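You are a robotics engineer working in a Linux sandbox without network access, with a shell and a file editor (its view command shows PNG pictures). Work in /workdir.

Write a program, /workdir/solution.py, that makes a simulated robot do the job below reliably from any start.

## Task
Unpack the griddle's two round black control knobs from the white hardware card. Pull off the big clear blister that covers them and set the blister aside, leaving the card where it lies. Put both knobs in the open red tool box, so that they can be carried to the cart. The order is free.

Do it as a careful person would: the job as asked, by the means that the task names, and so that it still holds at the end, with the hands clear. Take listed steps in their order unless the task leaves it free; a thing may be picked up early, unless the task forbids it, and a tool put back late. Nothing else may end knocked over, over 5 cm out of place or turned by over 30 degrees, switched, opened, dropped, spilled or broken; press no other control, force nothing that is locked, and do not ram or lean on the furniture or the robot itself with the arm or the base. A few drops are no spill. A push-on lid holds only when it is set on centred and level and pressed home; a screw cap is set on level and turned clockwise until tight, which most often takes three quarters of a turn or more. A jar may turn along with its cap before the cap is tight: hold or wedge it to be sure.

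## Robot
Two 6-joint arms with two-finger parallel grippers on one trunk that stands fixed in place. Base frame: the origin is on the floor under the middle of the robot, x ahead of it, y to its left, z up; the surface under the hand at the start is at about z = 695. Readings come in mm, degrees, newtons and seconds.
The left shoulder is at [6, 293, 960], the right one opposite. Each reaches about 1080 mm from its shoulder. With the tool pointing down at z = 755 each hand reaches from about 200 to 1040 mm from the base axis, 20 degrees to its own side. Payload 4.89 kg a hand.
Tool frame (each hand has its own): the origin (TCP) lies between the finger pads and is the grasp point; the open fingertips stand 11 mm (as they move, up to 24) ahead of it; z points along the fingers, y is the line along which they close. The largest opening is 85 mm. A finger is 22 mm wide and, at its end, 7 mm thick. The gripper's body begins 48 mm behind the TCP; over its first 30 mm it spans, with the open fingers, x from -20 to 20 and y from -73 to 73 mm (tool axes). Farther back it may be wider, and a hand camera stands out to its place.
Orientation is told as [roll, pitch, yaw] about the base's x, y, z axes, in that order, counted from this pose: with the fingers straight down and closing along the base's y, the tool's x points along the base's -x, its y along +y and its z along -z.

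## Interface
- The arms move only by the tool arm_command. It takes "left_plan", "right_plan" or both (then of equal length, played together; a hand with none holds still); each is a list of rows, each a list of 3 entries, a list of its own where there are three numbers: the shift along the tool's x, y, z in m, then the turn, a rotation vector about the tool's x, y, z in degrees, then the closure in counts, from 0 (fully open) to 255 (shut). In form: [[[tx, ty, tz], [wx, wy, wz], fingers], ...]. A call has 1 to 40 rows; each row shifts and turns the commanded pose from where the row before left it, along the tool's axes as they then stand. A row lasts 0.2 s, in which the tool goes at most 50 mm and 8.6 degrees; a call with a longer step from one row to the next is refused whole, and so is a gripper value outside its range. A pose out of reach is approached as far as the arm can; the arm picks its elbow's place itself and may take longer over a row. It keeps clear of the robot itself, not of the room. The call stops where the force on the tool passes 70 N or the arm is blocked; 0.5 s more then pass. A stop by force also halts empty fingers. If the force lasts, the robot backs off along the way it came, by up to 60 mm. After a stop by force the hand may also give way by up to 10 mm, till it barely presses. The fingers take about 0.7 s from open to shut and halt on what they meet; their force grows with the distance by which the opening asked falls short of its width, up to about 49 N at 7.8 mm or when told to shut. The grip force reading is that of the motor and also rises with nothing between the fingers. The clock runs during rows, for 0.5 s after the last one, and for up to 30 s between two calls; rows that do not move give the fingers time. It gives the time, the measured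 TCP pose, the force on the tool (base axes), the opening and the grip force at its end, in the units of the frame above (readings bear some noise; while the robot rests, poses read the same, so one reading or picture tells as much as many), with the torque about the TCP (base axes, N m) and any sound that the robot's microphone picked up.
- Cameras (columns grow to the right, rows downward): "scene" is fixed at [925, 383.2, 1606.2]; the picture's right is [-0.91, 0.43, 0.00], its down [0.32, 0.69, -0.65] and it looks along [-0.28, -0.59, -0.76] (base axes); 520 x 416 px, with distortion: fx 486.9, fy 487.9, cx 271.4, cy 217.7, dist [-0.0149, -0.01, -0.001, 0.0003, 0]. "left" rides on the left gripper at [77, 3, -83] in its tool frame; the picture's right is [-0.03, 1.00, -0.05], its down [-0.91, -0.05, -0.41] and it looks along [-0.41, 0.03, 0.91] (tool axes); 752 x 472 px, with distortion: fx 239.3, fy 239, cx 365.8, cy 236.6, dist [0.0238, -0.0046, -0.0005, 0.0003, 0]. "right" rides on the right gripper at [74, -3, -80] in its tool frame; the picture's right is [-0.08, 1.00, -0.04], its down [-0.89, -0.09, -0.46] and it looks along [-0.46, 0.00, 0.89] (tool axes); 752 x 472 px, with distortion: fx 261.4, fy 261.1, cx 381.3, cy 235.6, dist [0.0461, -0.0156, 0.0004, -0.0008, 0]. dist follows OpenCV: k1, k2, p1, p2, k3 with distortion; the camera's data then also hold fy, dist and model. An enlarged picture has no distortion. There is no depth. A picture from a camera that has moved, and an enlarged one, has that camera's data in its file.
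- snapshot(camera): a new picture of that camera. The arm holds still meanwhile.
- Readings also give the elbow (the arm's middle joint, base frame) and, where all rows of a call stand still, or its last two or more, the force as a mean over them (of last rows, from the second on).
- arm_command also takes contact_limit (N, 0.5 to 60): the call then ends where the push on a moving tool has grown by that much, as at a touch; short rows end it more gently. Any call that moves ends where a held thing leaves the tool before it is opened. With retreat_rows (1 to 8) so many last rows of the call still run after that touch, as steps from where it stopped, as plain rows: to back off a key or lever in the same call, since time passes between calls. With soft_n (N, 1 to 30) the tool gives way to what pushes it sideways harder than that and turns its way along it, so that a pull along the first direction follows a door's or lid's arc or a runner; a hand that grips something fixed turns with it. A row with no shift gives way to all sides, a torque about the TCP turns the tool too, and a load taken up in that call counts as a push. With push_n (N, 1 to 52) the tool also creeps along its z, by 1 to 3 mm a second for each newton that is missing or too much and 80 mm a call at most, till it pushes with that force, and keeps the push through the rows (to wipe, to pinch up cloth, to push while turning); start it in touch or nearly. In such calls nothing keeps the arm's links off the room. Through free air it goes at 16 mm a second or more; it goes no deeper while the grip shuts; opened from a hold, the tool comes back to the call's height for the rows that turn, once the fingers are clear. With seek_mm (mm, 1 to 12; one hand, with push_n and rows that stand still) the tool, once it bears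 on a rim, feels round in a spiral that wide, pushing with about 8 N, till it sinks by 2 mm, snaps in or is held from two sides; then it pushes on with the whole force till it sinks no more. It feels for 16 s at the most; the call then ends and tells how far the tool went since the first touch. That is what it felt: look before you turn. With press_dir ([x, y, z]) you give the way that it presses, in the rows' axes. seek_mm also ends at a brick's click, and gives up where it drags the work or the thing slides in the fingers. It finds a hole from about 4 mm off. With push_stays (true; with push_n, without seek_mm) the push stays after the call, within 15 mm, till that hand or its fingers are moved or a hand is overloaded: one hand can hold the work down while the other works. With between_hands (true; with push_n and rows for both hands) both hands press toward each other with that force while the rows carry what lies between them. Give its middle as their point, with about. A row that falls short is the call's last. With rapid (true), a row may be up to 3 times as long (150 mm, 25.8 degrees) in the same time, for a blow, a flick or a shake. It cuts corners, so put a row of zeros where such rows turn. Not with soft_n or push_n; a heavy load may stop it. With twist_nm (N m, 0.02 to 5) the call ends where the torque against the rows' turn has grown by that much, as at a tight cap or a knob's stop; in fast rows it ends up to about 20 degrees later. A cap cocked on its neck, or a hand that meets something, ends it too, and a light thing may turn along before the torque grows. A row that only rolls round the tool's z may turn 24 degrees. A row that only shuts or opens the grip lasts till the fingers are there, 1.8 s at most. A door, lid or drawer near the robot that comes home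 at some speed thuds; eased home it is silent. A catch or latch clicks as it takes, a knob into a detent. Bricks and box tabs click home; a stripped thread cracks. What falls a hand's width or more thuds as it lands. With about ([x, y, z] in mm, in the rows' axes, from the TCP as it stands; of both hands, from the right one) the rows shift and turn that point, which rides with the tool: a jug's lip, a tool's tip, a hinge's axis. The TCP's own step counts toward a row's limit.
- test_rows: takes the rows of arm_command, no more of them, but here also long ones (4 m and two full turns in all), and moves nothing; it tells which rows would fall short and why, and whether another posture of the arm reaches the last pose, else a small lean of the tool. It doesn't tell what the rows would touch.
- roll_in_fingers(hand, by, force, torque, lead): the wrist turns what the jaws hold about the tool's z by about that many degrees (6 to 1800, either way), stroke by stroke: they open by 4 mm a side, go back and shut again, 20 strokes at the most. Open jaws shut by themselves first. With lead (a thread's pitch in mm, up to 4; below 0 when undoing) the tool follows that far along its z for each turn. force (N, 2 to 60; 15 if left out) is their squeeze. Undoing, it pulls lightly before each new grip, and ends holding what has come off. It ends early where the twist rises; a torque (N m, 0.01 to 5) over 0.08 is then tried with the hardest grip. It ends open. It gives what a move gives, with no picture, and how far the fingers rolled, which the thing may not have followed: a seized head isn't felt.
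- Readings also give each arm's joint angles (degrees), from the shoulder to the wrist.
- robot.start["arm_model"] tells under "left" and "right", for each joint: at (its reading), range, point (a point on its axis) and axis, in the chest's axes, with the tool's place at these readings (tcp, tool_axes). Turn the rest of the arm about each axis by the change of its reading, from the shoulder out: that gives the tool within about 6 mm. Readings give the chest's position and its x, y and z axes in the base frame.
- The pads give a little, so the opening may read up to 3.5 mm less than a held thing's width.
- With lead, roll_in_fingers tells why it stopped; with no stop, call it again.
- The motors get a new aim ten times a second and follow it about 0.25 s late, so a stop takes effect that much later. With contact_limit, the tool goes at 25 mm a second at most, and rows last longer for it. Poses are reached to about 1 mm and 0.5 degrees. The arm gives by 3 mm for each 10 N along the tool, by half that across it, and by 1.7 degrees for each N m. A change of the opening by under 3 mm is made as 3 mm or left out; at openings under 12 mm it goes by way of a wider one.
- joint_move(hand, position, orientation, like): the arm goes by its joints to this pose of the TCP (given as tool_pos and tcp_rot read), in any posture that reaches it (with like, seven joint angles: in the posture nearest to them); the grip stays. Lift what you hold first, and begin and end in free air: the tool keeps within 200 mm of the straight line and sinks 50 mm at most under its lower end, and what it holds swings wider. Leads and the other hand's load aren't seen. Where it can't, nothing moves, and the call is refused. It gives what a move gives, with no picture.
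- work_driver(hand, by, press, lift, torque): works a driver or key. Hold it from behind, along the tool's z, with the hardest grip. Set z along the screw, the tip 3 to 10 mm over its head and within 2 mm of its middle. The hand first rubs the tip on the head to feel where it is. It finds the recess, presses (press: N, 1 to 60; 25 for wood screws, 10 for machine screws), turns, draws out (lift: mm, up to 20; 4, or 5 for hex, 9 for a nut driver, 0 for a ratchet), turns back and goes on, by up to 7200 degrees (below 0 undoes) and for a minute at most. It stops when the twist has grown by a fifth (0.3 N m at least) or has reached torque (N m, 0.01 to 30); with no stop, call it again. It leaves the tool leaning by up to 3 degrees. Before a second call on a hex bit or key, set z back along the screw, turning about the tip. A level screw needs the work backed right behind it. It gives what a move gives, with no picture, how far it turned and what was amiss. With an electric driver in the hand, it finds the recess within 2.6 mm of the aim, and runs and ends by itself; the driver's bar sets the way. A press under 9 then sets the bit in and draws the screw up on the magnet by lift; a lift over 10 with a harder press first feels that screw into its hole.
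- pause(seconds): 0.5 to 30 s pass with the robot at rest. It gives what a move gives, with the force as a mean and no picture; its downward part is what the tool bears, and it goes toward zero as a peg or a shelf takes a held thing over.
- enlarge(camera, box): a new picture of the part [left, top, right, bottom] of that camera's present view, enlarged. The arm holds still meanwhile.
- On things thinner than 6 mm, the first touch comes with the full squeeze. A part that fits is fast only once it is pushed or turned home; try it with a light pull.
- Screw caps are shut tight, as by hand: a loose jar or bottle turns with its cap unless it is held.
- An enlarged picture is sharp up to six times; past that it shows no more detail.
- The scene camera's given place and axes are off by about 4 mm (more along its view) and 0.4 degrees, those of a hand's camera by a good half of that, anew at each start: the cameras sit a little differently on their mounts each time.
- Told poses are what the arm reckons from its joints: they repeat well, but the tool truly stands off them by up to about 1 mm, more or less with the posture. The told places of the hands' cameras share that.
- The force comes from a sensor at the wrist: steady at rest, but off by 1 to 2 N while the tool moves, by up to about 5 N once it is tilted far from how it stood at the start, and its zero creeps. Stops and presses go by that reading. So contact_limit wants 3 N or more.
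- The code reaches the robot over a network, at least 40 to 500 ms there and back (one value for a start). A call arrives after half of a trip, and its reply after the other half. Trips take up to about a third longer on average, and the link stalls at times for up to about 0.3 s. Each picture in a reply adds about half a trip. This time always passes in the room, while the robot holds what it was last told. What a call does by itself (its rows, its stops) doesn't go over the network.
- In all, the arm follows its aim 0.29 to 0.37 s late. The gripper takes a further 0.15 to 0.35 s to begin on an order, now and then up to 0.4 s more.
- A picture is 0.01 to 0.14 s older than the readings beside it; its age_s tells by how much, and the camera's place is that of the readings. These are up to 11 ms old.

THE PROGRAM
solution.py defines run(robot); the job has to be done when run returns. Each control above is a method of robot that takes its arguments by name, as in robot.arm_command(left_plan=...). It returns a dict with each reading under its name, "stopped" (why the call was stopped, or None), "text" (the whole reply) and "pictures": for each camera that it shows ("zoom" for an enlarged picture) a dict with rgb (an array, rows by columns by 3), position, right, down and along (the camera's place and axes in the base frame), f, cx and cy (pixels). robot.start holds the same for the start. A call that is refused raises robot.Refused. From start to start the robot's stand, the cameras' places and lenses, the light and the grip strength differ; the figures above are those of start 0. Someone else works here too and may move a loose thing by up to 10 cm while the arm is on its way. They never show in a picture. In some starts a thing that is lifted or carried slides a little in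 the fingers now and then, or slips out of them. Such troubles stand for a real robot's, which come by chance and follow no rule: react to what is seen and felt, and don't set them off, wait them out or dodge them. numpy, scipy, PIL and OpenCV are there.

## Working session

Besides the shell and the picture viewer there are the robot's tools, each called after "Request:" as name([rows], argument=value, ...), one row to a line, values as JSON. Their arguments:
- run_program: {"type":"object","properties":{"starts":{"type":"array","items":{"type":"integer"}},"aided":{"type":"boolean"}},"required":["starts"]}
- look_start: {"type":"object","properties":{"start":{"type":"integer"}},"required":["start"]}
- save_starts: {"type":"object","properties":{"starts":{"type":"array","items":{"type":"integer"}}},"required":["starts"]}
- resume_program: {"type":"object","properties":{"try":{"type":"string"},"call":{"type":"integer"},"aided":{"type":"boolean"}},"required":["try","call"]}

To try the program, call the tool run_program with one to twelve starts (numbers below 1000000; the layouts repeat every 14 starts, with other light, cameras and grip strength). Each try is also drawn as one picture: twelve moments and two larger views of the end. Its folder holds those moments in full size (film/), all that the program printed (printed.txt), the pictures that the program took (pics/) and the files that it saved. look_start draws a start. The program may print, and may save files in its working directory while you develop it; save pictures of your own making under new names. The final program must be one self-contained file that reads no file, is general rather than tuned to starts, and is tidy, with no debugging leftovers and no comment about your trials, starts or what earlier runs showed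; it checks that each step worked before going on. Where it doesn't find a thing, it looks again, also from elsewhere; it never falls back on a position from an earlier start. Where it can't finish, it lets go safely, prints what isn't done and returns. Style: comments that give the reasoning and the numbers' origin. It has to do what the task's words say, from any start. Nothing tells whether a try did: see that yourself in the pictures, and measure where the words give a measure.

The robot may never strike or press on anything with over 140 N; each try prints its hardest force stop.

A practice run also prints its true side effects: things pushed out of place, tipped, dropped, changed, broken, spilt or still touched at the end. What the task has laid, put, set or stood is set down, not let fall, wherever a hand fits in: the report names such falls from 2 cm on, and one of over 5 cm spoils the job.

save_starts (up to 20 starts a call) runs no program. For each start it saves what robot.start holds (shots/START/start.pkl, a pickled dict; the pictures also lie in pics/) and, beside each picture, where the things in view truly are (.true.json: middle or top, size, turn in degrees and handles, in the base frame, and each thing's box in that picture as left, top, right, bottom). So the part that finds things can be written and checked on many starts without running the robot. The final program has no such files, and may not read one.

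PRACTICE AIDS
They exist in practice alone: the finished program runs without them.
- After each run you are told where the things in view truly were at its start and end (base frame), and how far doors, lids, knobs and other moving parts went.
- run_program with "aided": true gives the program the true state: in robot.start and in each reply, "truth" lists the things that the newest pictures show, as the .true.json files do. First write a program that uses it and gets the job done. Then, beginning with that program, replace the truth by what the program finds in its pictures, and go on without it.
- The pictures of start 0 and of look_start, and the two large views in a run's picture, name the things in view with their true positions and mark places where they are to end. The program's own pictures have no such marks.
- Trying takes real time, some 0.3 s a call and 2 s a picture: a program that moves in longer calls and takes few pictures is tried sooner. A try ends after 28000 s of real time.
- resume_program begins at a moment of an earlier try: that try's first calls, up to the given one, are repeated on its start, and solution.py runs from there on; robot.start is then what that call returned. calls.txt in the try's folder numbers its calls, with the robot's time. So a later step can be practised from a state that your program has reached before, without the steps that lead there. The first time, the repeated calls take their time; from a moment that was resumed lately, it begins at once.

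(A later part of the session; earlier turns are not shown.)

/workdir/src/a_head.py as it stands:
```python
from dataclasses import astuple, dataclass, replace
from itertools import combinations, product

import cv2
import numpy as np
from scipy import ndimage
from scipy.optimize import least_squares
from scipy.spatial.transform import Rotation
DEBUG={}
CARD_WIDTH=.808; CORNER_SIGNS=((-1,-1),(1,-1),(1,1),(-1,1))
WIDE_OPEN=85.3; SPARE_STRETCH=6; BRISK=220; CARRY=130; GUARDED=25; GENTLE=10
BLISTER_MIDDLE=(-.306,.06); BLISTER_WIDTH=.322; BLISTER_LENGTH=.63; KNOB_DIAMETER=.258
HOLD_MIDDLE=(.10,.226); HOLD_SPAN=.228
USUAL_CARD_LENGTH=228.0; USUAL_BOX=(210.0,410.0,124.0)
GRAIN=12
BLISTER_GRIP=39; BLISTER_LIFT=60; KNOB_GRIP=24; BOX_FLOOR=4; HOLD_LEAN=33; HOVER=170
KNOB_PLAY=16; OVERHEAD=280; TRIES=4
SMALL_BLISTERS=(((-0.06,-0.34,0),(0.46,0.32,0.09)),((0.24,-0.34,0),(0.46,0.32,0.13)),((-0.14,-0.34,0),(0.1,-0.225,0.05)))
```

Request:
run_program(starts=[1,3,4,13,12,5], aided=true)

```text
start 1: the program crashed; ended at 106 s after 47 calls; force stops 0; side effects: none; picture: runs/009_start1/film.png
truly, at the start (base frame, mm): hardware card middle [421.0, 482.0, 823.0], turned -172.0 degrees; control knob middle [500.0, 443.0, 830.0], turned -172.0 degrees; tool box middle [737.0, 782.0, 878.0], turned 6.0 degrees; control knob middle [491.0, 513.0, 830.0], turned -168.0 degrees; instruction sheet middle [402.0, 200.0, 807.0], its own corners [[505.0, 359.0, 807.0], [273.0, 339.0, 808.0], [299.0, 40.0, 807.0], [531.0, 60.0, 807.0]], 100% lying open; knob blister middle [495.0, 478.0, 832.0], turned -172.0 degrees; cross screwdriver middle [579.0, 236.0, 823.0], turned 77.0 degrees; shear pin blister middle [343.0, 540.0, 818.0], turned -172.0 degrees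; cotter pin blister middle [417.0, 550.0, 812.0], turned -172.0 degrees; shear pin middle [345.0, 542.0, 814.0], turned 6.0 degrees; cotter pin middle [417.0, 552.0, 809.0], turned 42.0 degrees; sprung leg of the cotter pin middle [415.0, 550.0, 809.0], turned to -0.0 degrees (shut 0.0, open 12.0); left tool box latch middle [638.0, 630.0, 908.0], turned to 80.0 degrees (shut 0.0, open 80.0); pliers middle [658.0, 255.0, 816.0], turned 80.0 degrees
truly, at the end (base frame, mm): hardware card middle [421.0, 483.0, 823.0], turned -172.0 degrees; control knob middle [500.0, 444.0, 830.0], turned -172.0 degrees; tool box middle [737.0, 782.0, 878.0], turned 6.0 degrees; control knob middle [491.0, 514.0, 830.0], turned -168.0 degrees; left tool box latch middle [638.0, 630.0, 908.0], turned to 80.0 degrees (shut 0.0, open 80.0); tank hook middle [633.0, 536.0, 823.0], turned 121.0 degrees; penlight battery middle [613.0, 421.0, 814.0], turned 106.0 degrees; cotter pin blister middle [417.0, 551.0, 812.0], turned -172.0 degrees; cotter pin middle [417.0, 553.0, 809.0], turned 39.0 degrees; sprung leg of the cotter pin middle [415.0, 551.0, 809.0], turned to -0.0 degrees (shut 0.0, open 12.0); penlight battery middle [669.0, 393.0, 814.0], turned 79.0 degrees; shear pin blister middle [343.0, 541.0, 818.0], turned -172.0 degrees; shear pin middle [345.0, 543.0, 814.0], turned 6.0 degrees; shelf screw middle [737.0, 457.0, 812.0], turned 117.0 degrees; knob blister middle [393.0, 692.0, 831.0], turned -172.0 degrees; cross screwdriver middle [579.0, 236.0, 823.0], turned 77.0 degrees
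truly, parts that move: sprung leg of the cotter pin turns from 0 (shut) to 12 (open) degrees: -0 at the start, -0 to -0 on the way, -0 at the end; left tool box latch turns from 0 (shut) to 80 (open) degrees: 80 at the start, 80 to 80 on the way, 80 at the end; tool box lid turns from 0 (shut) to 105 (open) degrees: 105 at the start, 105 to 105 on the way, 105 at the end; right tool box latch turns from 0 (shut) to 80 (open) degrees: 80 at the start, 80 to 80 on the way, 80 at the end; right bench drawer slides from 0 (shut) to 356 (open) mm: 0 at the start, 0 to 0 on the way, 0 at the end
Traceback (most recent call last):
  File "solution.py", line 1364, in run
    job.do()
    ~~~~~~^^
  File "solution.py", line 1357, in do
    self.pack_knobs()
    ~~~~~~~~~~~~~~~^^
  File "solution.py", line 1313, in pack_knobs
    feet = self.find_loose_knobs()
  File "solution.py", line 1213, in find_loose_knobs
    if self.card.contains(foot) or any(norm(again - foot) < 12 for again in self.loose_knobs(
       ^^^^^^^^^^^^^^^^^^
AttributeError: 'Card' object has no attribute 'contains'

start 3: the program crashed; ended at 104 s after 46 calls; force stops 0; side effects: none; picture: runs/009_start3/film.png
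truly, at the start (base frame, mm): hardware card middle [637.0, -23.0, 806.0], turned 139.0 degrees; control knob middle [661.0, -111.0, 812.0], turned 153.0 degrees; tool box middle [1038.0, -144.0, 856.0], turned -42.0 degrees; control knob middle [717.0, -55.0, 812.0], turned 152.0 degrees; salt mill middle [762.0, -458.0, 885.0], turned -65.0 degrees; cross screwdriver middle [551.0, -360.0, 806.0], turned 24.0 degrees; pliers middle [591.0, -425.0, 798.0], turned 26.0 degrees; spanner middle [656.0, -439.0, 793.0], turned 42.0 degrees; torch middle [650.0, -562.0, 812.0], turned 41.0 degrees; shear pin blister middle [629.0, 77.0, 801.0], turned 139.0 degrees; penlight battery middle [662.0, -257.0, 797.0], turned 7.0 degrees; shear pin middle [632.0, 77.0, 797.0], turned -42.0 degrees; shelf screw middle [758.0, -348.0, 794.0], turned 115.0 degrees; penlight battery middle [742.0, -269.0, 797.0], turned 6.0 degrees; shelf screw middle [787.0, -362.0, 794.0], turned 180.0 degrees; lid middle [781.0, -759.0, 1053.0], turned 130.0 degrees
truly, at the end (base frame, mm): hardware card middle [637.0, -23.0, 806.0], turned 139.0 degrees; control knob middle [661.0, -111.0, 812.0], turned 152.0 degrees; tool box middle [1038.0, -144.0, 856.0], turned -42.0 degrees; control knob middle [716.0, -55.0, 812.0], turned 152.0 degrees; left tool box latch middle [862.0, -162.0, 884.0], turned to 80.0 degrees (shut 0.0, open 80.0); cotter pin blister middle [687.0, 28.0, 795.0], turned 139.0 degrees; cotter pin middle [688.0, 28.0, 792.0], turned -24.0 degrees; tank hook middle [797.0, -160.0, 805.0], turned 116.0 degrees; sprung leg of the cotter pin middle [686.0, 29.0, 792.0], turned to -0.0 degrees (shut 0.0, open 12.0); knob blister middle [755.0, 113.0, 814.0], turned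 -140.0 degrees; shear pin blister middle [628.0, 78.0, 801.0], turned 139.0 degrees; shear pin middle [631.0, 77.0, 797.0], turned -42.0 degrees; penlight battery middle [662.0, -257.0, 797.0], turned 7.0 degrees; penlight battery middle [742.0, -269.0, 797.0], turned 6.0 degrees; shelf screw middle [797.0, -336.0, 794.0], turned 60.0 degrees; shelf screw middle [758.0, -348.0, 794.0], turned 115.0 degrees
truly, parts that move: sprung leg of the cotter pin turns from 0 (shut) to 12 (open) degrees: -0 at the start, -0 to -0 on the way, -0 at the end; left tool box latch turns from 0 (shut) to 80 (open) degrees: 80 at the start, 80 to 80 on the way, 80 at the end; right tool box latch turns from 0 (shut) to 80 (open) degrees: 80 at the start, 80 to 80 on the way, 80 at the end; tool box lid turns from 0 (shut) to 105 (open) degrees: 105 at the start, 105 to 105 on the way, 105 at the end
Traceback (most recent call last):
  File "solution.py", line 1364, in run
    job.do()
    ~~~~~~^^
  File "solution.py", line 1357, in do
    self.pack_knobs()
    ~~~~~~~~~~~~~~~^^
  File "solution.py", line 1313, in pack_knobs
    feet = self.find_loose_knobs()
  File "solution.py", line 1213, in find_loose_knobs
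    if self.card.contains(foot) or any(norm(again - foot) < 12 for again in self.loose_knobs(
       ^^^^^^^^^^^^^^^^^^
AttributeError: 'Card' object has no attribute 'contains'

start 4: the program crashed; ended at 107 s after 46 calls; force stops 0; side effects: none; picture: runs/009_start4/film.png
truly, at the start (base frame, mm): hardware card middle [602.0, 36.0, 796.0], turned 136.0 degrees; control knob middle [619.0, -49.0, 802.0], turned 136.0 degrees; tool box middle [1011.0, 15.0, 850.0], turned -44.0 degrees; control knob middle [668.0, 1.0, 802.0], turned 140.0 degrees; instruction sheet middle [394.0, -148.0, 780.0], its own corners [[576.0, -112.0, 780.0], [404.0, 37.0, 780.0], [211.0, -184.0, 780.0], [383.0, -334.0, 780.0]], 100% lying open
truly, at the end (base frame, mm): hardware card middle [602.0, 36.0, 796.0], turned 136.0 degrees; control knob middle [619.0, -49.0, 802.0], turned 136.0 degrees; tool box middle [1011.0, 15.0, 850.0], turned -44.0 degrees; control knob middle [668.0, 1.0, 802.0], turned 140.0 degrees; left tool box latch middle [839.0, -6.0, 880.0], turned to 80.0 degrees (shut 0.0, open 80.0); cotter pin blister middle [652.0, 80.0, 785.0], turned 136.0 degrees; cotter pin middle [653.0, 80.0, 782.0], turned -20.0 degrees; sprung leg of the cotter pin middle [651.0, 81.0, 782.0], turned to -0.0 degrees (shut 0.0, open 12.0); tank hook middle [780.0, -79.0, 793.0], turned 132.0 degrees; shear pin blister middle [600.0, 131.0, 791.0], turned 136.0 degrees; penlight battery middle [753.0, -145.0, 787.0], turned 19.0 degrees; knob blister middle [726.0, 166.0, 804.0], turned -154.0 degrees; shear pin middle [603.0, 130.0, 787.0], turned -46.0 degrees; penlight battery middle [702.0, -212.0, 787.0], turned 39.0 degrees; shelf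 screw middle [803.0, -209.0, 785.0], turned 71.0 degrees; shelf screw middle [767.0, -228.0, 785.0], turned 126.0 degrees
truly, parts that move: sprung leg of the cotter pin turns from 0 (shut) to 12 (open) degrees: -0 at the start, -0 to -0 on the way, -0 at the end; left tool box latch turns from 0 (shut) to 80 (open) degrees: 80 at the start, 80 to 80 on the way, 80 at the end; right tool box latch turns from 0 (shut) to 80 (open) degrees: 80 at the start, 80 to 80 on the way, 80 at the end; right bench drawer slides from 0 (shut) to 348 (open) mm: 0 at the start, 0 to 0 on the way, 0 at the end
Traceback (most recent call last):
  File "solution.py", line 1364, in run
    job.do()
    ~~~~~~^^
  File "solution.py", line 1357, in do
    self.pack_knobs()
    ~~~~~~~~~~~~~~~^^
  File "solution.py", line 1313, in pack_knobs
    feet = self.find_loose_knobs()
  File "solution.py", line 1213, in find_loose_knobs
    if self.card.contains(foot) or any(norm(again - foot) < 12 for again in self.loose_knobs(
       ^^^^^^^^^^^^^^^^^^
AttributeError: 'Card' object has no attribute 'contains'

start 13: the program crashed; ended at 108 s after 47 calls; force stops 0; side effects: none; picture: runs/009_start13/film.png
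truly, at the start (base frame, mm): hardware card middle [459.0, 466.0, 798.0], turned 178.0 degrees; control knob middle [526.0, 407.0, 805.0], turned 123.0 degrees; tool box middle [827.0, 718.0, 856.0], turned -1.0 degrees; control knob middle [535.0, 485.0, 805.0], turned -178.0 degrees; salt shaker middle [528.0, 679.0, 830.0], turned -59.0 degrees; shear pin blister middle [391.0, 538.0, 793.0], turned 178.0 degrees; instruction sheet middle [448.0, 175.0, 783.0], its own corners [[566.0, 321.0, 783.0], [336.0, 326.0, 783.0], [329.0, 28.0, 783.0], [559.0, 23.0, 783.0]], 100% lying open; shear pin middle [393.0, 540.0, 790.0], turned -3.0 degrees; cotter pin blister middle [467.0, 535.0, 788.0], turned 178.0 degrees; sprung leg of the cotter pin middle [465.0, 536.0, 785.0], turned to -0.0 degrees (shut 0.0, open 12.0); cotter pin middle [467.0, 536.0, 785.0], turned 24.0 degrees; knob blister middle [533.0, 449.0, 807.0], turned 178.0 degrees; left tool box latch middle [705.0, 585.0, 887.0], turned to 80.0 degrees (shut 0.0, open 80.0); cross screwdriver middle [633.0, 194.0, 799.0], turned 112.0 degrees
truly, at the end (base frame, mm): hardware card middle [459.0, 466.0, 798.0], turned 178.0 degrees; control knob middle [526.0, 407.0, 805.0], turned 123.0 degrees; tool box middle [827.0, 718.0, 856.0], turned -1.0 degrees; control knob middle [535.0, 485.0, 805.0], turned -178.0 degrees; left tool box latch middle [705.0, 585.0, 887.0], turned to 80.0 degrees (shut 0.0, open 80.0); tank hook middle [681.0, 443.0, 798.0], turned 175.0 degrees; cotter pin blister middle [467.0, 536.0, 788.0], turned 178.0 degrees; cotter pin middle [467.0, 537.0, 785.0], turned 19.0 degrees; sprung leg of the cotter pin middle [465.0, 536.0, 785.0], turned to -0.0 degrees (shut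 0.0, open 12.0); penlight battery middle [698.0, 390.0, 790.0], turned 81.0 degrees; penlight battery middle [676.0, 321.0, 790.0], turned 57.0 degrees; shear pin blister middle [391.0, 538.0, 793.0], turned 178.0 degrees; shear pin middle [394.0, 540.0, 790.0], turned -3.0 degrees; salt shaker middle [528.0, 679.0, 830.0], turned -59.0 degrees; shelf screw middle [789.0, 354.0, 788.0], turned 166.0 degrees; shelf screw middle [805.0, 392.0, 788.0], turned 111.0 degrees
truly, parts that move: sprung leg of the cotter pin turns from 0 (shut) to 12 (open) degrees: -0 at the start, -0 to -0 on the way, -0 at the end; left tool box latch turns from 0 (shut) to 80 (open) degrees: 80 at the start, 80 to 80 on the way, 80 at the end; tool box lid turns from 0 (shut) to 105 (open) degrees: 105 at the start, 105 to 105 on the way, 105 at the end; right tool box latch turns from 0 (shut) to 80 (open) degrees: 80 at the start, 80 to 80 on the way, 80 at the end
Traceback (most recent call last):
  File "solution.py", line 1364, in run
    job.do()
    ~~~~~~^^
  File "solution.py", line 1357, in do
    self.pack_knobs()
    ~~~~~~~~~~~~~~~^^
  File "solution.py", line 1313, in pack_knobs
    feet = self.find_loose_knobs()
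  File "solution.py", line 1213, in find_loose_knobs
    if self.card.contains(foot) or any(norm(again - foot) < 12 for again in self.loose_knobs(
       ^^^^^^^^^^^^^^^^^^
AttributeError: 'Card' object has no attribute 'contains'

start 12: the program crashed; ended at 116 s after 47 calls; force stops 0; side effects: none; picture: runs/009_start12/film.png
truly, at the start (base frame, mm): hardware card middle [461.0, 456.0, 820.0], turned 167.0 degrees; control knob middle [523.0, 391.0, 827.0], turned 167.0 degrees; tool box middle [828.0, 685.0, 871.0], turned 7.0 degrees; control knob middle [539.0, 461.0, 827.0], turned 171.0 degrees; lid middle [430.0, 800.0, 905.0], turned -37.0 degrees; shear pin blister middle [408.0, 539.0, 815.0], turned 167.0 degrees; cotter pin blister middle [482.0, 523.0, 809.0], turned 167.0 degrees; shear pin middle [411.0, 540.0, 811.0], turned -14.0 degrees; sprung leg of the cotter pin middle [480.0, 523.0, 806.0], turned to -0.0 degrees (shut 0.0, open 12.0); cotter pin middle [482.0, 524.0, 806.0], turned 15.0 degrees; left tool box latch middle [721.0, 531.0, 900.0], turned to 80.0 degrees (shut 0.0, open 80.0); spice jar middle [430.0, 800.0, 858.0], turned -37.0 degrees; knob blister middle [531.0, 426.0, 829.0], turned 167.0 degrees; instruction sheet middle [446.0, 162.0, 804.0], its own corners [[567.0, 308.0, 804.0], [336.0, 316.0, 805.0], [325.0, 17.0, 804.0], [557.0, 9.0, 804.0]], 100% lying open; tool box lid middle [803.0, 878.0, 1039.0], turned to 105.0 degrees (shut 0.0, open 105.0); tank hook middle [723.0, 471.0, 819.0], turned 167.0 degrees
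truly, at the end (base frame, mm): hardware card middle [462.0, 457.0, 820.0], turned 167.0 degrees; control knob middle [523.0, 391.0, 827.0], turned 167.0 degrees; tool box middle [828.0, 685.0, 871.0], turned 7.0 degrees; control knob middle [539.0, 462.0, 827.0], turned 171.0 degrees; left tool box latch middle [721.0, 531.0, 900.0], turned to 80.0 degrees (shut 0.0, open 80.0); cotter pin blister middle [483.0, 523.0, 809.0], turned 167.0 degrees; cotter pin middle [483.0, 524.0, 806.0], turned 9.0 degrees; sprung leg of the cotter pin middle [481.0, 524.0, 806.0], turned to -0.0 degrees (shut 0.0, open 12.0); penlight battery middle [719.0, 407.0, 811.0], turned 79.0 degrees; tank hook middle [723.0, 471.0, 819.0], turned 167.0 degrees; shear pin blister middle [409.0, 540.0, 815.0], turned 167.0 degrees; knob blister middle [488.0, 625.0, 827.0], turned -102.0 degrees; shear pin middle [412.0, 541.0, 811.0], turned -14.0 degrees; penlight battery middle [729.0, 311.0, 811.0], turned 83.0 degrees; shelf screw middle [792.0, 338.0, 809.0], turned 165.0 degrees; shelf screw middle [808.0, 376.0, 809.0], turned 110.0 degrees
truly, parts that move: sprung leg of the cotter pin turns from 0 (shut) to 12 (open) degrees: -0 at the start, -0 to -0 on the way, -0 at the end; left tool box latch turns from 0 (shut) to 80 (open) degrees: 80 at the start, 80 to 80 on the way, 80 at the end; tool box lid turns from 0 (shut) to 105 (open) degrees: 105 at the start, 105 to 105 on the way, 105 at the end; right tool box latch turns from 0 (shut) to 80 (open) degrees: 80 at the start, 80 to 80 on the way, 80 at the end
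Traceback (most recent call last):
  File "solution.py", line 1364, in run
    job.do()
    ~~~~~~^^
  File "solution.py", line 1357, in do
    self.pack_knobs()
    ~~~~~~~~~~~~~~~^^
  File "solution.py", line 1313, in pack_knobs
    feet = self.find_loose_knobs()
  File "solution.py", line 1213, in find_loose_knobs
    if self.card.contains(foot) or any(norm(again - foot) < 12 for again in self.loose_knobs(
       ^^^^^^^^^^^^^^^^^^
AttributeError: 'Card' object has no attribute 'contains'

start 5: the program crashed; ended at 107 s after 46 calls; force stops 0; side effects: none; picture: runs/009_start5/film.png
truly, at the start (base frame, mm): hardware card middle [495.0, -435.0, 744.0], turned 89.0 degrees; control knob middle [448.0, -502.0, 749.0], turned 52.0 degrees; tool box middle [758.0, -735.0, 789.0], turned -85.0 degrees; control knob middle [514.0, -503.0, 749.0], turned 93.0 degrees; left tool box latch middle [624.0, -640.0, 815.0], turned to 80.0 degrees (shut 0.0, open 80.0); knob blister middle [481.0, -502.0, 752.0], turned 89.0 degrees; tank hook middle [533.0, -610.0, 742.0], turned 11.0 degrees; penlight battery middle [437.0, -684.0, 736.0], turned 46.0 degrees; shelf screw middle [456.0, -742.0, 734.0], turned 24.0 degrees; cotter pin blister middle [558.0, -440.0, 734.0], turned 89.0 degrees; shelf screw middle [420.0, -730.0, 734.0], turned 79.0 degrees; cotter pin middle [559.0, -441.0, 731.0], turned -72.0 degrees; sprung leg of the cotter pin middle [558.0, -439.0, 731.0], turned to -0.0 degrees (shut 0.0, open 12.0); penlight battery middle [352.0, -680.0, 736.0], turned -9.0 degrees; shelf screw middle [434.0, -756.0, 734.0], turned 144.0 degrees; right tool box latch middle [644.0, -853.0, 815.0], turned to 80.0 degrees (shut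 0.0, open 80.0)
truly, at the end (base frame, mm): hardware card middle [495.0, -435.0, 744.0], turned 89.0 degrees; control knob middle [448.0, -502.0, 749.0], turned 52.0 degrees; tool box middle [758.0, -735.0, 789.0], turned -85.0 degrees; control knob middle [514.0, -503.0, 749.0], turned 93.0 degrees; left tool box latch middle [624.0, -640.0, 815.0], turned to 80.0 degrees (shut 0.0, open 80.0); tank hook middle [533.0, -610.0, 742.0], turned 11.0 degrees; cotter pin blister middle [558.0, -441.0, 734.0], turned 89.0 degrees; cotter pin middle [559.0, -441.0, 731.0], turned -77.0 degrees; sprung leg of the cotter pin middle [558.0, -439.0, 731.0], turned to -0.0 degrees (shut 0.0, open 12.0); knob blister middle [655.0, -437.0, 751.0], turned 179.0 degrees; shear pin blister middle [559.0, -372.0, 739.0], turned 89.0 degrees; shear pin middle [561.0, -375.0, 735.0], turned -92.0 degrees; penlight battery middle [437.0, -684.0, 736.0], turned 46.0 degrees; penlight battery middle [352.0, -680.0, 736.0], turned -9.0 degrees; shelf screw middle [456.0, -742.0, 734.0], turned 24.0 degrees; shelf screw middle [420.0, -730.0, 734.0], turned 79.0 degrees
truly, parts that move: left tool box latch turns from 0 (shut) to 80 (open) degrees: 80 at the start, 80 to 80 on the way, 80 at the end; sprung leg of the cotter pin turns from 0 (shut) to 12 (open) degrees: -0 at the start, -0 to -0 on the way, -0 at the end; right tool box latch turns from 0 (shut) to 80 (open) degrees: 80 at the start, 80 to 80 on the way, 80 at the end; tool box lid turns from 0 (shut) to 105 (open) degrees: 105 at the start, 105 to 105 on the way, 105 at the end; right bench drawer slides from 0 (shut) to 321 (open) mm: 0 at the start, 0 to 0 on the way, 0 at the end
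Traceback (most recent call last):
  File "solution.py", line 1364, in run
    job.do()
    ~~~~~~^^
  File "solution.py", line 1357, in do
    self.pack_knobs()
    ~~~~~~~~~~~~~~~^^
  File "solution.py", line 1313, in pack_knobs
    feet = self.find_loose_knobs()
  File "solution.py", line 1213, in find_loose_knobs
    if self.card.contains(foot) or any(norm(again - foot) < 12 for again in self.loose_knobs(
       ^^^^^^^^^^^^^^^^^^
AttributeError: 'Card' object has no attribute 'contains'
```

```bash
cd /workdir && ls && wc -l src/* && cat mk.sh lg.sh
```

```text
__pycache__
backup_v1.py
base.py
dv.py
lg.sh
lib0.py
lst.py
m.py
mk.sh
mock.py
mont.py
pics
runs
shots
solution.py
src
start0
t.py
t1.py
t10.py
t2.py
t3.py
t4.py
t5.py
t6.py
t7.py
t8.py
t9.py
v
vt.py
   18 src/a_head.py
    9 src/aided_head.py
   95 src/aided_job.py
  315 src/b_arm.py
  293 src/c_vision.py
   93 src/d_more.py
   26 src/dbg.py
  225 src/e_plan.py
  398 src/f_job.py
 1472 total
cd /workdir; cat src/a_head.py src/b_arm.py src/c_vision.py src/d_more.py src/e_plan.py src/dbg.py src/f_job.py $@ > solution.py; python -m py_compile solution.py
cut -d'#' -f1 runs/$1/log.txt | grep -v snapshot | sed -E 's/([0-9]+\.[0-9]{1,2})[0-9]+/\1/g; s/np.float64//g; s/stopped in row [0-9]+ \((left|right) hand\)//; s/; the commanded pose.*//' | cut -c1-${2:-170}
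```

```bash
cd /workdir && cat src/a_head.py src/b_arm.py
```

```text
from dataclasses import astuple, dataclass, replace
from itertools import combinations, product

import cv2
import numpy as np
from scipy import ndimage
from scipy.optimize import least_squares
from scipy.spatial.transform import Rotation
DEBUG={}
CARD_WIDTH=.808; CORNER_SIGNS=((-1,-1),(1,-1),(1,1),(-1,1))
WIDE_OPEN=85.3; SPARE_STRETCH=6; BRISK=220; CARRY=130; GUARDED=25; GENTLE=10
BLISTER_MIDDLE=(-.306,.06); BLISTER_WIDTH=.322; BLISTER_LENGTH=.63; KNOB_DIAMETER=.258
HOLD_MIDDLE=(.10,.226); HOLD_SPAN=.228
USUAL_CARD_LENGTH=228.0; USUAL_BOX=(210.0,410.0,124.0)
GRAIN=12
BLISTER_GRIP=39; BLISTER_LIFT=60; KNOB_GRIP=24; BOX_FLOOR=4; HOLD_LEAN=33; HOVER=170
KNOB_PLAY=16; OVERHEAD=280; TRIES=4
SMALL_BLISTERS=(((-0.06,-0.34,0),(0.46,0.32,0.09)),((0.24,-0.34,0),(0.46,0.32,0.13)),((-0.14,-0.34,0),(0.1,-0.225,0.05)))
# --------------------------------------------------------------------------
# Geometry
# --------------------------------------------------------------------------

UP = np.array([0.0, 0.0, 1.0])
FINGERS_DOWN = np.diag([-1.0, 1.0, -1.0])  # the tool's axes at roll = pitch = yaw = 0


class Trouble(Exception):
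    """A step did not work; the text says which."""


def norm(v):
    return np.linalg.norm(v, axis=-1)


def wrap(angle):
    return (angle + 180.0) % 360.0 - 180.0


def heading(yaw):
    """The level unit vector at this yaw."""
    a = np.radians(yaw)
    return np.stack([np.cos(a), np.sin(a), np.zeros_like(a)], -1)


def yaw_of(v):
    return np.degrees(np.arctan2(v[..., 1], v[..., 0]))


def turn(rotvec):
    return Rotation.from_rotvec(np.asarray(rotvec, float), degrees=True).as_matrix()


def tool_frame(yaw, pitch=0.0):
    """Tool axes with a level closing line.

    The camera sits opposite to the heading; a positive pitch lays the wrist
    over toward the heading, a negative one toward the camera.
    """
    return turn(yaw * UP) @ FINGERS_DOWN @ turn([0.0, pitch, 0.0])


def yaw_and_lean(frame):
    """Split tool axes into a yaw and a level rotation vector that follows it."""
    axis = np.cross(-UP, frame[:, 2])
    lean = axis * np.degrees(np.arctan2(norm(axis), -frame[2, 2])) / max(norm(axis), 1e-9)
    return float(yaw_of(-(turn(-lean) @ frame)[:, 0])), lean


@dataclass
class Placed:
    """A level frame on the bench: u runs along its yaw, v to the left of that."""
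    x: float
    y: float
    z: float
    yaw: float

    def at(self, u=0.0, v=0.0, height=0.0):
        return self.to_base(np.stack(np.broadcast_arrays(u, v, height), -1))

    def axes(self):
        return np.array([heading(self.yaw), heading(self.yaw + 90), UP])

    def to_base(self, points):
        return np.asarray(points, float) @ self.axes() + [self.x, self.y, self.z]

    def to_own(self, points):
        return (np.asarray(points, float) - [self.x, self.y, self.z]) @ self.axes().T


@dataclass
class Card(Placed):
    """The card's top face; u points away from the knob blister."""
    length: float

    def spot(self, share, height=0.0):
        """The point at (u, v), given in card lengths."""
        return self.at(share[0] * self.length, share[1] * self.length, height)

    def corners(self):
        return np.array([self.spot((a * 0.5, b * CARD_WIDTH / 2)) for a, b in CORNER_SIGNS])

    def outline(self, _eye):
        """The corners' numbers for each edge that stands out against the bench."""
        return [(i, (i + 1) % 4) for i in range(4)]


@dataclass
class Box(Placed):
    """The tool box's foot; u points from the latches to the hinge."""
    width: float
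    length: float
    height: float

    def corners(self):
        """Four at the foot, then four at the rim."""
        return self.to_base([(a * self.width / 2, b * self.length / 2, height)
                             for height in (0, self.height) for a, b in CORNER_SIGNS])

    def outline(self, eye):
        """The corners' numbers for each edge of the silhouette seen from there."""
        u, v, _ = self.to_own(eye)
        facing = [v < -self.length / 2, u > self.width / 2, v > self.length / 2, u < -self.width / 2]
        level = [(i, (i + 1) % 4) if facing[i] else (i + 4, (i + 1) % 4 + 4) for i in range(4)]
        return level + [(i, i + 4) for i in range(4) if facing[i] != facing[i - 1]]

    def contains(self, points, inset):
        """Whether the points lie over the floor, at least so far from the walls."""
        return (np.abs(self.to_own(points)[..., :2]) < np.array([self.width, self.length]) / 2 - inset).all(-1)

    def clearance(self, centres, radii):
        """The least gap between these spheres and the walls, latches and lid."""
        a, b, h = self.width / 2, self.length / 2, self.height
        slabs = [((-a, -b, 0), (-a, b, h)), ((-a, -b, 0), (a, -b, h)), ((-a, b, 0), (a, b, h)),
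                 # The open latches stand some 50 mm out of the front wall.
                 ((-a - 50, -0.65 * b, 0.5 * h), (-a, 0.65 * b, h)),
                 # The lid is as high as the box is wide, and leans back from the hinge.
                 ((a, -b, 0), (a + 100, b, h + 2 * a))]
        own = self.to_own(centres)
        return np.min([(norm(own - np.clip(own, low, high)) - radii).min(-1) for low, high in slabs], 0)


# --------------------------------------------------------------------------
# The arms
# --------------------------------------------------------------------------

def tip_ahead(opening):
    """How far the fingertips stand ahead of the TCP: 11 mm open, 24 shut, on an arc."""
    return float(np.interp(opening, [30, 50, 70, 78, 85], [24, 22.5, 19, 15, 11]))


def hand_spheres(place, frame, opening=WIDE_OPEN):
    """Centres and radii of spheres that cover a hand's outline, for one pose or for many."""
    finger, tip = opening / 2 + 5, tip_ahead(opening)
    jaw = [(finger, tip - 9, 13), (finger + 2, tip - 27, 15),  # pad
           (finger + 14, tip - 54, 20), (55, -75, 20)]  # knuckles
    spheres = np.array(
        [(0, side * y, z, r) for y, z, r in jaw for side in (-1, 1)]
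        + [(0, 0, z, 40) for z in (-110, -135, -160, -190, -220, -250)]  # palm and wrist
        + [(-37, 0, -90, 24), (-37, 0, -110, 24), (81, 0, -98, 24)], float)  # housing and camera
    return np.asarray(place)[..., None, :] + spheres[:, :3] @ np.swapaxes(frame, -1, -2), spheres[:, 3]


def gap_between(first, second):
    """The least gap between two sets of spheres; the first may be given for many poses."""
    (centres_a, radii_a), (centres_b, radii_b) = first, second
    gaps = norm(centres_a[..., None, :] - centres_b) - radii_a[:, None] - radii_b
    return gaps.min((-1, -2), initial=np.inf)


class Link:
    """The way to the robot; keeps the newest readings."""

    def __init__(self, robot):
        self.robot = robot
        self.readings = dict(robot.start)

    def call(self, control, **arguments):
        try:
            reply = getattr(self.robot, control)(**arguments)
        except self.robot.Refused as refusal:
            raise Trouble(f'{control} was refused ({refusal})') from refusal
        self.readings.update(reply)
        return reply


class Arm:
    """One arm: what it can reach, and moves given in the base frame."""

    def __init__(self, link, name):
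        self.link, self.name = link, name
        self.side = 1.0 if name == 'left' else -1.0
        start = link.readings
        model = start['arm_model'][name]
        points, axes = np.array(model['point']), np.array(model['axis'])

        def span(i, j):
            return norm(np.cross(points[j] - points[i], axes[1]))

        self.base = np.array(start['chest position']) + points[0] @ np.array(start['chest axes'])
        self.upper_arm, self.forearm = span(1, 3), span(3, 4)
        self.wrist_offset = abs((points[6] - points[0]) @ axes[1])
        self.wrist_link = abs((points[6] - points[5]) @ axes[5])
        self.hand_length = abs((model['tcp'] - points[5]) @ axes[6])
        self.aim = self.place, self.frame
        self.opening = WIDE_OPEN

    def reading(self, what):
        return np.array(self.link.readings[f'{self.name}_{what}'], float)

    @property
    def place(self):
        return self.reading('tool_pos')

    @property
    def frame(self):
        return Rotation.from_euler('xyz', self.reading('tcp_rot'), degrees=True).as_matrix() @ FINGERS_DOWN

    @property
    def width(self):
        return float(self.reading('grip_width'))

    @property
    def force(self):
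        return self.reading('wrist_force')

    def bearing(self, wrist):
        """The yaw of the arm's upright plane; with the tool at this yaw, the last joint is in mid-range."""
        distance = np.maximum(norm((wrist - self.base)[..., :2]), self.wrist_offset)
        return yaw_of(wrist - self.base) + self.side * np.degrees(np.arcsin(self.wrist_offset / distance))

    def posture(self, place, frame):
        """Solve the elbow-up posture for one pose or many.

        Returns the length by which the arm could still stretch (far below 0
        where a joint's range forbids the pose) and the corners of the arm's
        middle line. Shoulder, elbow and first wrist joint have parallel axes,
        so they make a triangle in an upright plane.
        """
        along = frame[..., 2]
        wrist = place - self.hand_length * along
        across = heading(self.bearing(wrist) + 90)
        swivel = np.cross(along, across)
        swivel = swivel / norm(swivel)[..., None]
        inward = -self.side * self.wrist_offset * across
        knee = wrist - self.wrist_link * swivel
        shoulder = self.base + inward
        stretch = norm(knee - shoulder)
        line = (knee - shoulder) / stretch[..., None]
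        foot = np.minimum((stretch ** 2 + self.upper_arm ** 2 - self.forearm ** 2) / (2 * stretch), self.upper_arm)
        rise = np.sqrt(self.upper_arm ** 2 - foot ** 2)
        elbow = shoulder + foot[..., None] * line + rise[..., None] * np.cross(line, across)
        roll = np.degrees(np.arctan2((swivel * frame[..., 1]).sum(-1), -(swivel * frame[..., 0]).sum(-1)))
        # The last joint ends at 175 degrees; nearer than 230 mm the hand meets the shoulder.
        allowed = (np.abs(roll) < 160) & (norm((wrist - self.base)[..., :2]) > 230)
        spare = np.where(allowed, self.upper_arm + self.forearm - stretch, -1000.0)
        return spare, [shoulder, elbow, elbow - inward, knee - inward, knee, wrist]

    def reaches(self, place, frame):
        return self.posture(place, frame)[0] > SPARE_STRETCH

    def within_reach(self, place, frame):
        """This place, or the nearest one toward the arm's base that the tool reaches."""
        places = place - np.arange(0, 600, 10)[:, None] * heading(yaw_of(place - self.base))
        return places[(self.posture(places, frame)[0] > 2 * SPARE_STRETCH).argmax()]

    def spheres(self, place, frame, opening=WIDE_OPEN):
        """Spheres that cover the arm and its hand. The robot keeps two links' middles 120 mm apart."""
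        corners = self.posture(place, frame)[1]
        links = [a + t * (b - a) for a, b, count in zip(corners, corners[1:], (8, 2, 7, 3, 2))
                 for t in np.arange(count) / count]
        hand, radii = hand_spheres(place, frame, opening)
        return np.concatenate([np.stack(links, -2), hand], -2), np.r_[[60.0] * len(links), radii]

    def way(self, start, goal, speed):
        """Poses, one for each row, on the straight way from one pose to another."""
        ends = []
        for p, f in (start, goal):
            yaw, lean = yaw_and_lean(f)
            # Counting the yaw from the arm's bearing never crosses the wrist's stop.
            bearing = self.bearing(p - self.hand_length * f[:, 2])
            ends.append(np.r_[p, lean, bearing + wrap(yaw - bearing)])
        change = ends[1] - ends[0]
        # A row lasts 0.2 s and may turn by 8.6 degrees.
        count = int(np.ceil(max(norm(change[:3]) / (0.2 * speed), (norm(change[3:6]) + abs(change[6])) / 8, 1)))
        steps = np.ones(count) if speed <= GUARDED else np.r_[0.15, 0.5, np.ones(count), 0.5, 0.15]
        states = [ends[0] + share * change for share in np.cumsum(steps) / steps.sum()]
        return [(s[:3], turn(s[3:6]) @ tool_frame(s[6])) for s in states]

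    def play(self, rows, **options):
        closure = int(np.clip(round(255 * (1 - self.opening / WIDE_OPEN)), 0, 255))
        plan = [[[float(x) / 1000 for x in shift], [float(x) for x in spin], closure] for shift, spin in rows]
        return self.link.call('arm_command', **{f'{self.name}_plan': plan}, **options)

    def try_move(self, place, frame=None, speed=BRISK, **options):
        """Go straight to a pose. Returns why the robot stopped short, or None."""
        frame = self.aim[1] if frame is None else frame
        poses = [self.aim] + self.way(self.aim, (np.asarray(place, float), frame), speed)
        rows = [(f0.T @ (p1 - p0), Rotation.from_matrix(f0.T @ f1).as_rotvec(degrees=True))
                for (p0, f0), (p1, f1) in zip(poses, poses[1:])]
        stopped = None
        while rows and not stopped:
            stopped, rows = self.play(rows[:40], **options)['stopped'], rows[40:]
        self.aim = poses[-1]
        # Under the loads of this job the arm gives by less than 12 mm.
        if not stopped and norm(self.place - self.aim[0]) > 12:
            stopped = 'it fell short of its aim'
        if stopped:
            self.aim = self.place, self.frame
        return stopped

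    def move(self, place, frame=None, speed=BRISK):
        stopped = self.try_move(place, frame, speed)
        if stopped:
            raise Trouble(f'the {self.name} arm stopped on its way ({stopped})')

    def rise_to(self, z, speed=BRISK):
        if self.aim[0][2] < z - 1:
            self.move(np.r_[self.aim[0][:2], z], speed=speed)

    def feel_down_to(self, z, speed, force=4.0):
        """Lower the tool to this height. Returns why it stopped sooner, or None."""
        return self.try_move(np.r_[self.aim[0][:2], z], speed=speed, contact_limit=force)

    def set_opening(self, opening):
        self.opening = float(np.clip(opening, 0, WIDE_OPEN))
        return self.play([(np.zeros(3), np.zeros(3))])

    def holds_something(self):
        """After a moment for the fingers to settle: do they stand wider than they were asked to?"""
        self.set_opening(self.opening)
        return self.width > self.opening + 2
```

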